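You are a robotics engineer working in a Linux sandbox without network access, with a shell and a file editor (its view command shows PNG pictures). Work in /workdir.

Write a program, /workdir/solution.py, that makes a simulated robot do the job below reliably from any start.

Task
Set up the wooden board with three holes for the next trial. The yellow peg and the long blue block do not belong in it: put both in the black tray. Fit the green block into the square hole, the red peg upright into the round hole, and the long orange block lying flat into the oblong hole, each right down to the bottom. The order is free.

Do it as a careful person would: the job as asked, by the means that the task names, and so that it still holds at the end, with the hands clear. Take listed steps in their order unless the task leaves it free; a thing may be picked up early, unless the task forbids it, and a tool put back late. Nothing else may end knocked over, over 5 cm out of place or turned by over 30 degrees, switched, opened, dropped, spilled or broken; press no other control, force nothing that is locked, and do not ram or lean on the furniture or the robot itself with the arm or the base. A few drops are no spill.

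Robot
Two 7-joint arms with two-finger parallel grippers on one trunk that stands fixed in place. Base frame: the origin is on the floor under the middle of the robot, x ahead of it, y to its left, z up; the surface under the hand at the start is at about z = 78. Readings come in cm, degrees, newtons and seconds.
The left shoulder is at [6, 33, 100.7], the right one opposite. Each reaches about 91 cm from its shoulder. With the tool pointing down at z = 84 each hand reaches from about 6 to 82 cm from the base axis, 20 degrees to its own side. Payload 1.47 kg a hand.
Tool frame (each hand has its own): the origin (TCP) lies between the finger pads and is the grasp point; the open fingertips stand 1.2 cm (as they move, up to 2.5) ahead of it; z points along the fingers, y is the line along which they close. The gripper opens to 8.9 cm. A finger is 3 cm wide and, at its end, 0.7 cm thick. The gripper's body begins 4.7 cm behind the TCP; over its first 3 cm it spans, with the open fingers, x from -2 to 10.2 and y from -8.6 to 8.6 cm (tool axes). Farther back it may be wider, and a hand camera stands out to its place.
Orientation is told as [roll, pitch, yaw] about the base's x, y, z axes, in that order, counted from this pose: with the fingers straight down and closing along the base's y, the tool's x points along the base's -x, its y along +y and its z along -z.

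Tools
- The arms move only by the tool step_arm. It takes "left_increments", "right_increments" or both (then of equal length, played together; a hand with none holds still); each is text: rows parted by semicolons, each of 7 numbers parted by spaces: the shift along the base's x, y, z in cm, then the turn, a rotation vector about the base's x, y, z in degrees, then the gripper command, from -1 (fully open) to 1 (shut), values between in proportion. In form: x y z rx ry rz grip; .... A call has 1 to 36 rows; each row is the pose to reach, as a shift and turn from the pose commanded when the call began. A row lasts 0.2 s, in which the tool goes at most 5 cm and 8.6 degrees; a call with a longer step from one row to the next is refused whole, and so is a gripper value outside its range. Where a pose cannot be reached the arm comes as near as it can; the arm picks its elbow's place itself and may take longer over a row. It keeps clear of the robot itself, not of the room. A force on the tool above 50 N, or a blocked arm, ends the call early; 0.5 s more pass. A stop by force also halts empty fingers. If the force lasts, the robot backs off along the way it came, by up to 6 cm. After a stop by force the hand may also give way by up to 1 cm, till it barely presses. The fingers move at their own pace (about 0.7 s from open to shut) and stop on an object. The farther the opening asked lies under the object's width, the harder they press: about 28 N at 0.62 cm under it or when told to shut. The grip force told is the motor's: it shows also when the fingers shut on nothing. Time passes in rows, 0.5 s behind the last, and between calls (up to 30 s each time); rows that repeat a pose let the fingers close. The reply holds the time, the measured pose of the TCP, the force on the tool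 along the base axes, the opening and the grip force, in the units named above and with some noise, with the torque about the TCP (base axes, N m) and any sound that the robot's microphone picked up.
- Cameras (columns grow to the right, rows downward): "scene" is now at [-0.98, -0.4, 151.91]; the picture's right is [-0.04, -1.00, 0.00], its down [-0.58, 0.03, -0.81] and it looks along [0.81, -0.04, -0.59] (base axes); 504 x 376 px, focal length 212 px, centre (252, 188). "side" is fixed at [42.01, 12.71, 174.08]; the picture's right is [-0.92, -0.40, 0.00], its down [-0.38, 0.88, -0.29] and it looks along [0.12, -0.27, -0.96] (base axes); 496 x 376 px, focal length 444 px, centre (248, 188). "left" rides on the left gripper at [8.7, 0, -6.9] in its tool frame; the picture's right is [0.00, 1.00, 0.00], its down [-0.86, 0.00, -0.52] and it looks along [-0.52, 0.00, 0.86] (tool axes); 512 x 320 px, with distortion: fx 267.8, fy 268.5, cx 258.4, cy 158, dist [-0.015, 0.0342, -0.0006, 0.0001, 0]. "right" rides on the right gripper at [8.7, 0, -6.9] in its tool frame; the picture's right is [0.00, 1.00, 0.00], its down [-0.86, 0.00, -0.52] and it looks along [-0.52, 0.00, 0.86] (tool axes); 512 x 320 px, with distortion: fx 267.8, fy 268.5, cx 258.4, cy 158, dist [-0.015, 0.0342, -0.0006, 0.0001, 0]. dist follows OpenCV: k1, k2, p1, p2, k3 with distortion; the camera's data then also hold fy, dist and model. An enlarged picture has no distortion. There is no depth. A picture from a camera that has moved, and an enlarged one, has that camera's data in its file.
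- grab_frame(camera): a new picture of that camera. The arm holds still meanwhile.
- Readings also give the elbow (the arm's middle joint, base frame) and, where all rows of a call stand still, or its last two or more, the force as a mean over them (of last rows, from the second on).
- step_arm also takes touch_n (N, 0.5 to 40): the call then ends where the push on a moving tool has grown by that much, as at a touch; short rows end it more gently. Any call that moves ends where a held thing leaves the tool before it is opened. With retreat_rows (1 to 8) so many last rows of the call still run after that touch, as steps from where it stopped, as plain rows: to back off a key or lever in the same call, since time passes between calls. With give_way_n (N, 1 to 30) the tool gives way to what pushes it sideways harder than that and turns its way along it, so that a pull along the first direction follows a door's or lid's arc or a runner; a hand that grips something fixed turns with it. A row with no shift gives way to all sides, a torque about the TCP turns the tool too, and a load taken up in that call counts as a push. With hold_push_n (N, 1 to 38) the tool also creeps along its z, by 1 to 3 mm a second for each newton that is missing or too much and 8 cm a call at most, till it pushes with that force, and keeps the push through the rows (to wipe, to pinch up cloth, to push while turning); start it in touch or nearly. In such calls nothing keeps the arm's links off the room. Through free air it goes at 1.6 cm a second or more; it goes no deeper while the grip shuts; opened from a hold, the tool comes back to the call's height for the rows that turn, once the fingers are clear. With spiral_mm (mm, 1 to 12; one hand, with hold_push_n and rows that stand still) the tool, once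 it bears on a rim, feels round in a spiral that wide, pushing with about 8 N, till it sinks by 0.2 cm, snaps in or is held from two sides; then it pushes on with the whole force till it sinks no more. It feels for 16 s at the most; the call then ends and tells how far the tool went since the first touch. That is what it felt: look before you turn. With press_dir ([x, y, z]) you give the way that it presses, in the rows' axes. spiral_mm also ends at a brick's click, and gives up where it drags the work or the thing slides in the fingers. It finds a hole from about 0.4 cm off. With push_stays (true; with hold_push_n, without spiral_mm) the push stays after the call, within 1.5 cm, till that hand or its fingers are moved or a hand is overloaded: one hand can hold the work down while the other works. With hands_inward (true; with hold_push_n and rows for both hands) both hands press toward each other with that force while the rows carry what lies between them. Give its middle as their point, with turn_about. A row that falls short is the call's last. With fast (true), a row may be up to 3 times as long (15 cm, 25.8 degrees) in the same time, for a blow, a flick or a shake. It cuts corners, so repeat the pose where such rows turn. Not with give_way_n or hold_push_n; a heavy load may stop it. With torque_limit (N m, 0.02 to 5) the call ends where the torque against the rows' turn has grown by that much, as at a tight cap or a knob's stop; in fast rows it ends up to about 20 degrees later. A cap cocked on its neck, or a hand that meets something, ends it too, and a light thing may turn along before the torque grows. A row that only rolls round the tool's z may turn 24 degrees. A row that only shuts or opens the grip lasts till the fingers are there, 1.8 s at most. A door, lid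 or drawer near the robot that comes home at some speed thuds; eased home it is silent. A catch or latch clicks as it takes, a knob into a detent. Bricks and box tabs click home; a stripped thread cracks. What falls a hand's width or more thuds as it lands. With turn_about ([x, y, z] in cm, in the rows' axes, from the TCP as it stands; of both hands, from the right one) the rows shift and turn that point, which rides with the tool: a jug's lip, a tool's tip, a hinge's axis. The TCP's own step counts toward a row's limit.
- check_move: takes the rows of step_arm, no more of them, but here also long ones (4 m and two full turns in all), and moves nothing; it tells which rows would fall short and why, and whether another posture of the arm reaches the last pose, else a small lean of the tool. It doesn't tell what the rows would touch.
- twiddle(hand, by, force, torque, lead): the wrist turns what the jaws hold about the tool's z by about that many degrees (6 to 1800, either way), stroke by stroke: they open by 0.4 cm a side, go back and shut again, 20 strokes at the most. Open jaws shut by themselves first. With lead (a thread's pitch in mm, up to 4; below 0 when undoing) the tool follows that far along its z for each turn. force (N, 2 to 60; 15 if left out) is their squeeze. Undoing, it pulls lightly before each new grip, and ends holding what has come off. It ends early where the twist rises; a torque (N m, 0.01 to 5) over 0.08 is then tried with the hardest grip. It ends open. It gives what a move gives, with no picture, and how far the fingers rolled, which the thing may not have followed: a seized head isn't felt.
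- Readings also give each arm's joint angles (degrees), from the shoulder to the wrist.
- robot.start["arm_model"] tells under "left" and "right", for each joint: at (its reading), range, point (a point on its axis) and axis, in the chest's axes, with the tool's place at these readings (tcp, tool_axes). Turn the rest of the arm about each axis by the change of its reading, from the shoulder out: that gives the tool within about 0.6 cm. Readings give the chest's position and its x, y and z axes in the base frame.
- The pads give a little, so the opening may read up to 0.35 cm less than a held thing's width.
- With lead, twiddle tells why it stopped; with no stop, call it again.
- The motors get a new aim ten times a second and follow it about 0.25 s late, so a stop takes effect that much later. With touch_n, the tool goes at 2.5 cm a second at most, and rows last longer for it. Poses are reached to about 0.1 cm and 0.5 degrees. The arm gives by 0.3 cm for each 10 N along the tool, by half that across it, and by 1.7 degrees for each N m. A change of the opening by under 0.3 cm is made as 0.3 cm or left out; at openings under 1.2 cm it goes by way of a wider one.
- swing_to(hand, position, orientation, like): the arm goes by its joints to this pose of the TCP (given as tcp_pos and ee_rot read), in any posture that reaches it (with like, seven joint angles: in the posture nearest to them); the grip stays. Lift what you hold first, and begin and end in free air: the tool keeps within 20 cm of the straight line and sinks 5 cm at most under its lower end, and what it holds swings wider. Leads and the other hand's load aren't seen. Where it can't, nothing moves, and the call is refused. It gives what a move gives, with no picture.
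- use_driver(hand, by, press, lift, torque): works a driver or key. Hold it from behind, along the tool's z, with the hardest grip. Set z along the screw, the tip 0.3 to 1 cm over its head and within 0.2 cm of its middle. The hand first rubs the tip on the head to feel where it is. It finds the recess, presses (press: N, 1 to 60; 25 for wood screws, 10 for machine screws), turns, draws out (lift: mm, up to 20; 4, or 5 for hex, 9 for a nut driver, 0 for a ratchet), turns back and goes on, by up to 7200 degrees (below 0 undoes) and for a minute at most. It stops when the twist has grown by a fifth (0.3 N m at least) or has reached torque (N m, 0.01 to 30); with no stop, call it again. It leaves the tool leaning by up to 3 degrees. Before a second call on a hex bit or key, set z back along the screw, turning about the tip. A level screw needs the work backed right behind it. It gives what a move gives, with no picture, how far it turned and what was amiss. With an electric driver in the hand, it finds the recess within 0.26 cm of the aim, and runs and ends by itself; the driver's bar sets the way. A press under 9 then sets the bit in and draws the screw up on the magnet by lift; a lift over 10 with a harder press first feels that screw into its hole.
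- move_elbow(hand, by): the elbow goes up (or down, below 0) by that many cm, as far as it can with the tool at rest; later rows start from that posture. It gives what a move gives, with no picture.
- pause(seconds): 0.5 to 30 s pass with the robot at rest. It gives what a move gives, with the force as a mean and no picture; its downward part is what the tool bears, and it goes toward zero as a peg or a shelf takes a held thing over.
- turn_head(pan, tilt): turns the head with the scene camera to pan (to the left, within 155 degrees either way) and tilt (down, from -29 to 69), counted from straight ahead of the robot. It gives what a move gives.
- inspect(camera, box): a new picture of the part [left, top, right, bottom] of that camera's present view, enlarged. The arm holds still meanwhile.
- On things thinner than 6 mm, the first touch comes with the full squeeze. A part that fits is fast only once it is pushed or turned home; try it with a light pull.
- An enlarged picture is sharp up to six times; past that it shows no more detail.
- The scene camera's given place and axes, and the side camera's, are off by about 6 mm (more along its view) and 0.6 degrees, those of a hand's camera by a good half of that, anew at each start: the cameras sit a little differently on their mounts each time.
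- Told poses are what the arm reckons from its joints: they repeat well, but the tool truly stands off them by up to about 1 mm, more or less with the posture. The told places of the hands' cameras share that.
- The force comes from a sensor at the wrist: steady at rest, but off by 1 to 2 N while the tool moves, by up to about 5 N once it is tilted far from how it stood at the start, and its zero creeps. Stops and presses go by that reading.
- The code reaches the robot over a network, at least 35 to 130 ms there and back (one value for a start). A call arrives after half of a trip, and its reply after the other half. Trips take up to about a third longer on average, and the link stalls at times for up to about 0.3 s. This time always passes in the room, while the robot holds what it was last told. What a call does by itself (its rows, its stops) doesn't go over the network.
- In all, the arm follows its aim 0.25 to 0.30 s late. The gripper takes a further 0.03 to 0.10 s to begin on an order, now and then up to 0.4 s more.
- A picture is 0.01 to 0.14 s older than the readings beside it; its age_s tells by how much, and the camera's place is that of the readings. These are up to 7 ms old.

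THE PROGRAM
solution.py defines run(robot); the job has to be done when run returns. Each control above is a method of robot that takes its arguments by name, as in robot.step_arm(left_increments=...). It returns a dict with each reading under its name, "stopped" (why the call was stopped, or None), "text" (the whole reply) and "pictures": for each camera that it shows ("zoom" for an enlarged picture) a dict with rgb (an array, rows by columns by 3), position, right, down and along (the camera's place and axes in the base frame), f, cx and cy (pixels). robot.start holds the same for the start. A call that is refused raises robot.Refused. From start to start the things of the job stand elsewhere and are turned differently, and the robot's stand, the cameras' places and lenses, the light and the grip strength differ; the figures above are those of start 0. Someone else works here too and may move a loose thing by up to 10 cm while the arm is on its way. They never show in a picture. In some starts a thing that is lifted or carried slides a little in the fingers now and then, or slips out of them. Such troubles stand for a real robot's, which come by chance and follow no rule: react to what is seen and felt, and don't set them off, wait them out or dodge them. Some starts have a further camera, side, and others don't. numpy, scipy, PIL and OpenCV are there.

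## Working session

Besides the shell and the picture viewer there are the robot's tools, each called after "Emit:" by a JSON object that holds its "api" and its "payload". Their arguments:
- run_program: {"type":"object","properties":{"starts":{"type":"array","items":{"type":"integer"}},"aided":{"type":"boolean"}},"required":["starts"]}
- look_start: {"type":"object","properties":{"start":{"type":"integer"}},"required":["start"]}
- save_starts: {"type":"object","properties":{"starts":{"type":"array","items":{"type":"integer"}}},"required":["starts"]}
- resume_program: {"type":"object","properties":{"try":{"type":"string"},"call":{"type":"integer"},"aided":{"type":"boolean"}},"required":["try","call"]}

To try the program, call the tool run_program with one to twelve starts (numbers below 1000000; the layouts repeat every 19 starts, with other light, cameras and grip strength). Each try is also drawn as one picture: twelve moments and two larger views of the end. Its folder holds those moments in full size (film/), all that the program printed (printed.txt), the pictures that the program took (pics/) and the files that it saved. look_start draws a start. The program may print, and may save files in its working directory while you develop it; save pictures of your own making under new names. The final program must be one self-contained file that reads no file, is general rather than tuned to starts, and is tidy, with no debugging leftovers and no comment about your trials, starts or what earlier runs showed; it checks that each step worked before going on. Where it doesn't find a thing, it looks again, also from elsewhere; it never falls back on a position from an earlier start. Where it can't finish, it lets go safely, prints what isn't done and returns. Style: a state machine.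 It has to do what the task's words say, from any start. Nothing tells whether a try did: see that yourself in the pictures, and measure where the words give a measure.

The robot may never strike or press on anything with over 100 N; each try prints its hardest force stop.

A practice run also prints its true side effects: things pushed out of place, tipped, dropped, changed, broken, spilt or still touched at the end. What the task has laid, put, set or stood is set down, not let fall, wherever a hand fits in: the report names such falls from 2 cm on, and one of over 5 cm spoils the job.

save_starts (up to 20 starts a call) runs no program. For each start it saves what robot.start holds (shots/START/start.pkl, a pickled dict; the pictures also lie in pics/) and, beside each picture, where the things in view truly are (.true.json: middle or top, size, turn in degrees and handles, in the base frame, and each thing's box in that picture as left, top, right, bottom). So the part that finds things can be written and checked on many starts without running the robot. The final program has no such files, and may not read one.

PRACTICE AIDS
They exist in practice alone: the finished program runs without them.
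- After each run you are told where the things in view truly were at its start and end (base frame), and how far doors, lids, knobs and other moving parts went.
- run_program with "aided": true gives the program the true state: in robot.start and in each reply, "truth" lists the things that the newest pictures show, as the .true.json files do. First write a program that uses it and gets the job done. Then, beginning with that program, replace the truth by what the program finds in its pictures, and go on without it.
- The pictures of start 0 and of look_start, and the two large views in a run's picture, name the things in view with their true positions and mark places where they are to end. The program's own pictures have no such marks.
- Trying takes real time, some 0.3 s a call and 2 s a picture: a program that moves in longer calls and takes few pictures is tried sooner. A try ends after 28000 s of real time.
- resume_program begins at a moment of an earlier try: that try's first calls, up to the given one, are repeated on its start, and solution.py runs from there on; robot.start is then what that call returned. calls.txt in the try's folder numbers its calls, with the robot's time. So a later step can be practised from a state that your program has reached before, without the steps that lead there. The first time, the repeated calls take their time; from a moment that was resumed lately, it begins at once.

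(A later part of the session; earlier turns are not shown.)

View /workdir/runs/030_start7017/film.png

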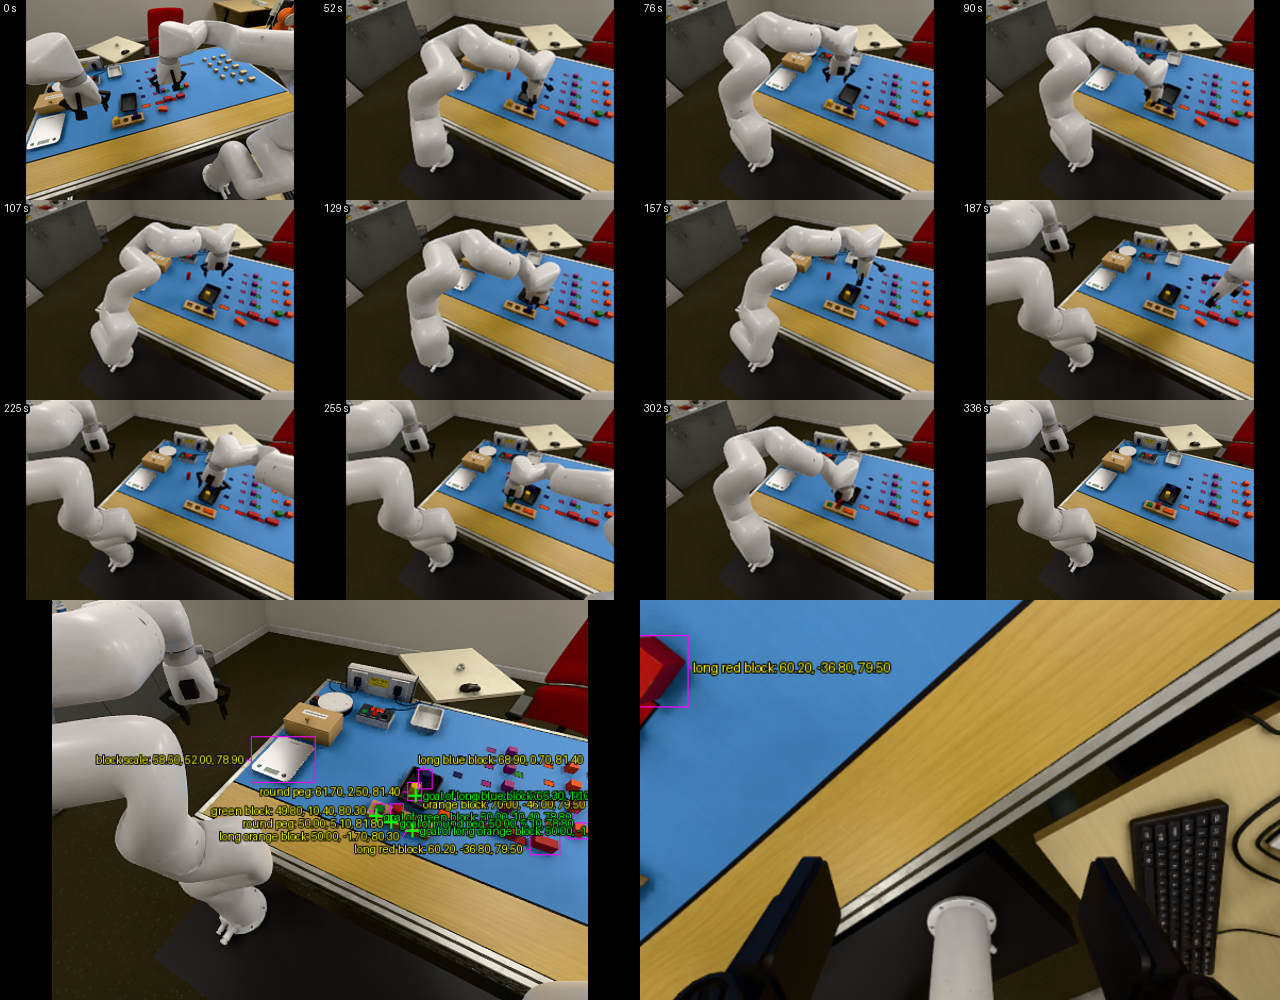

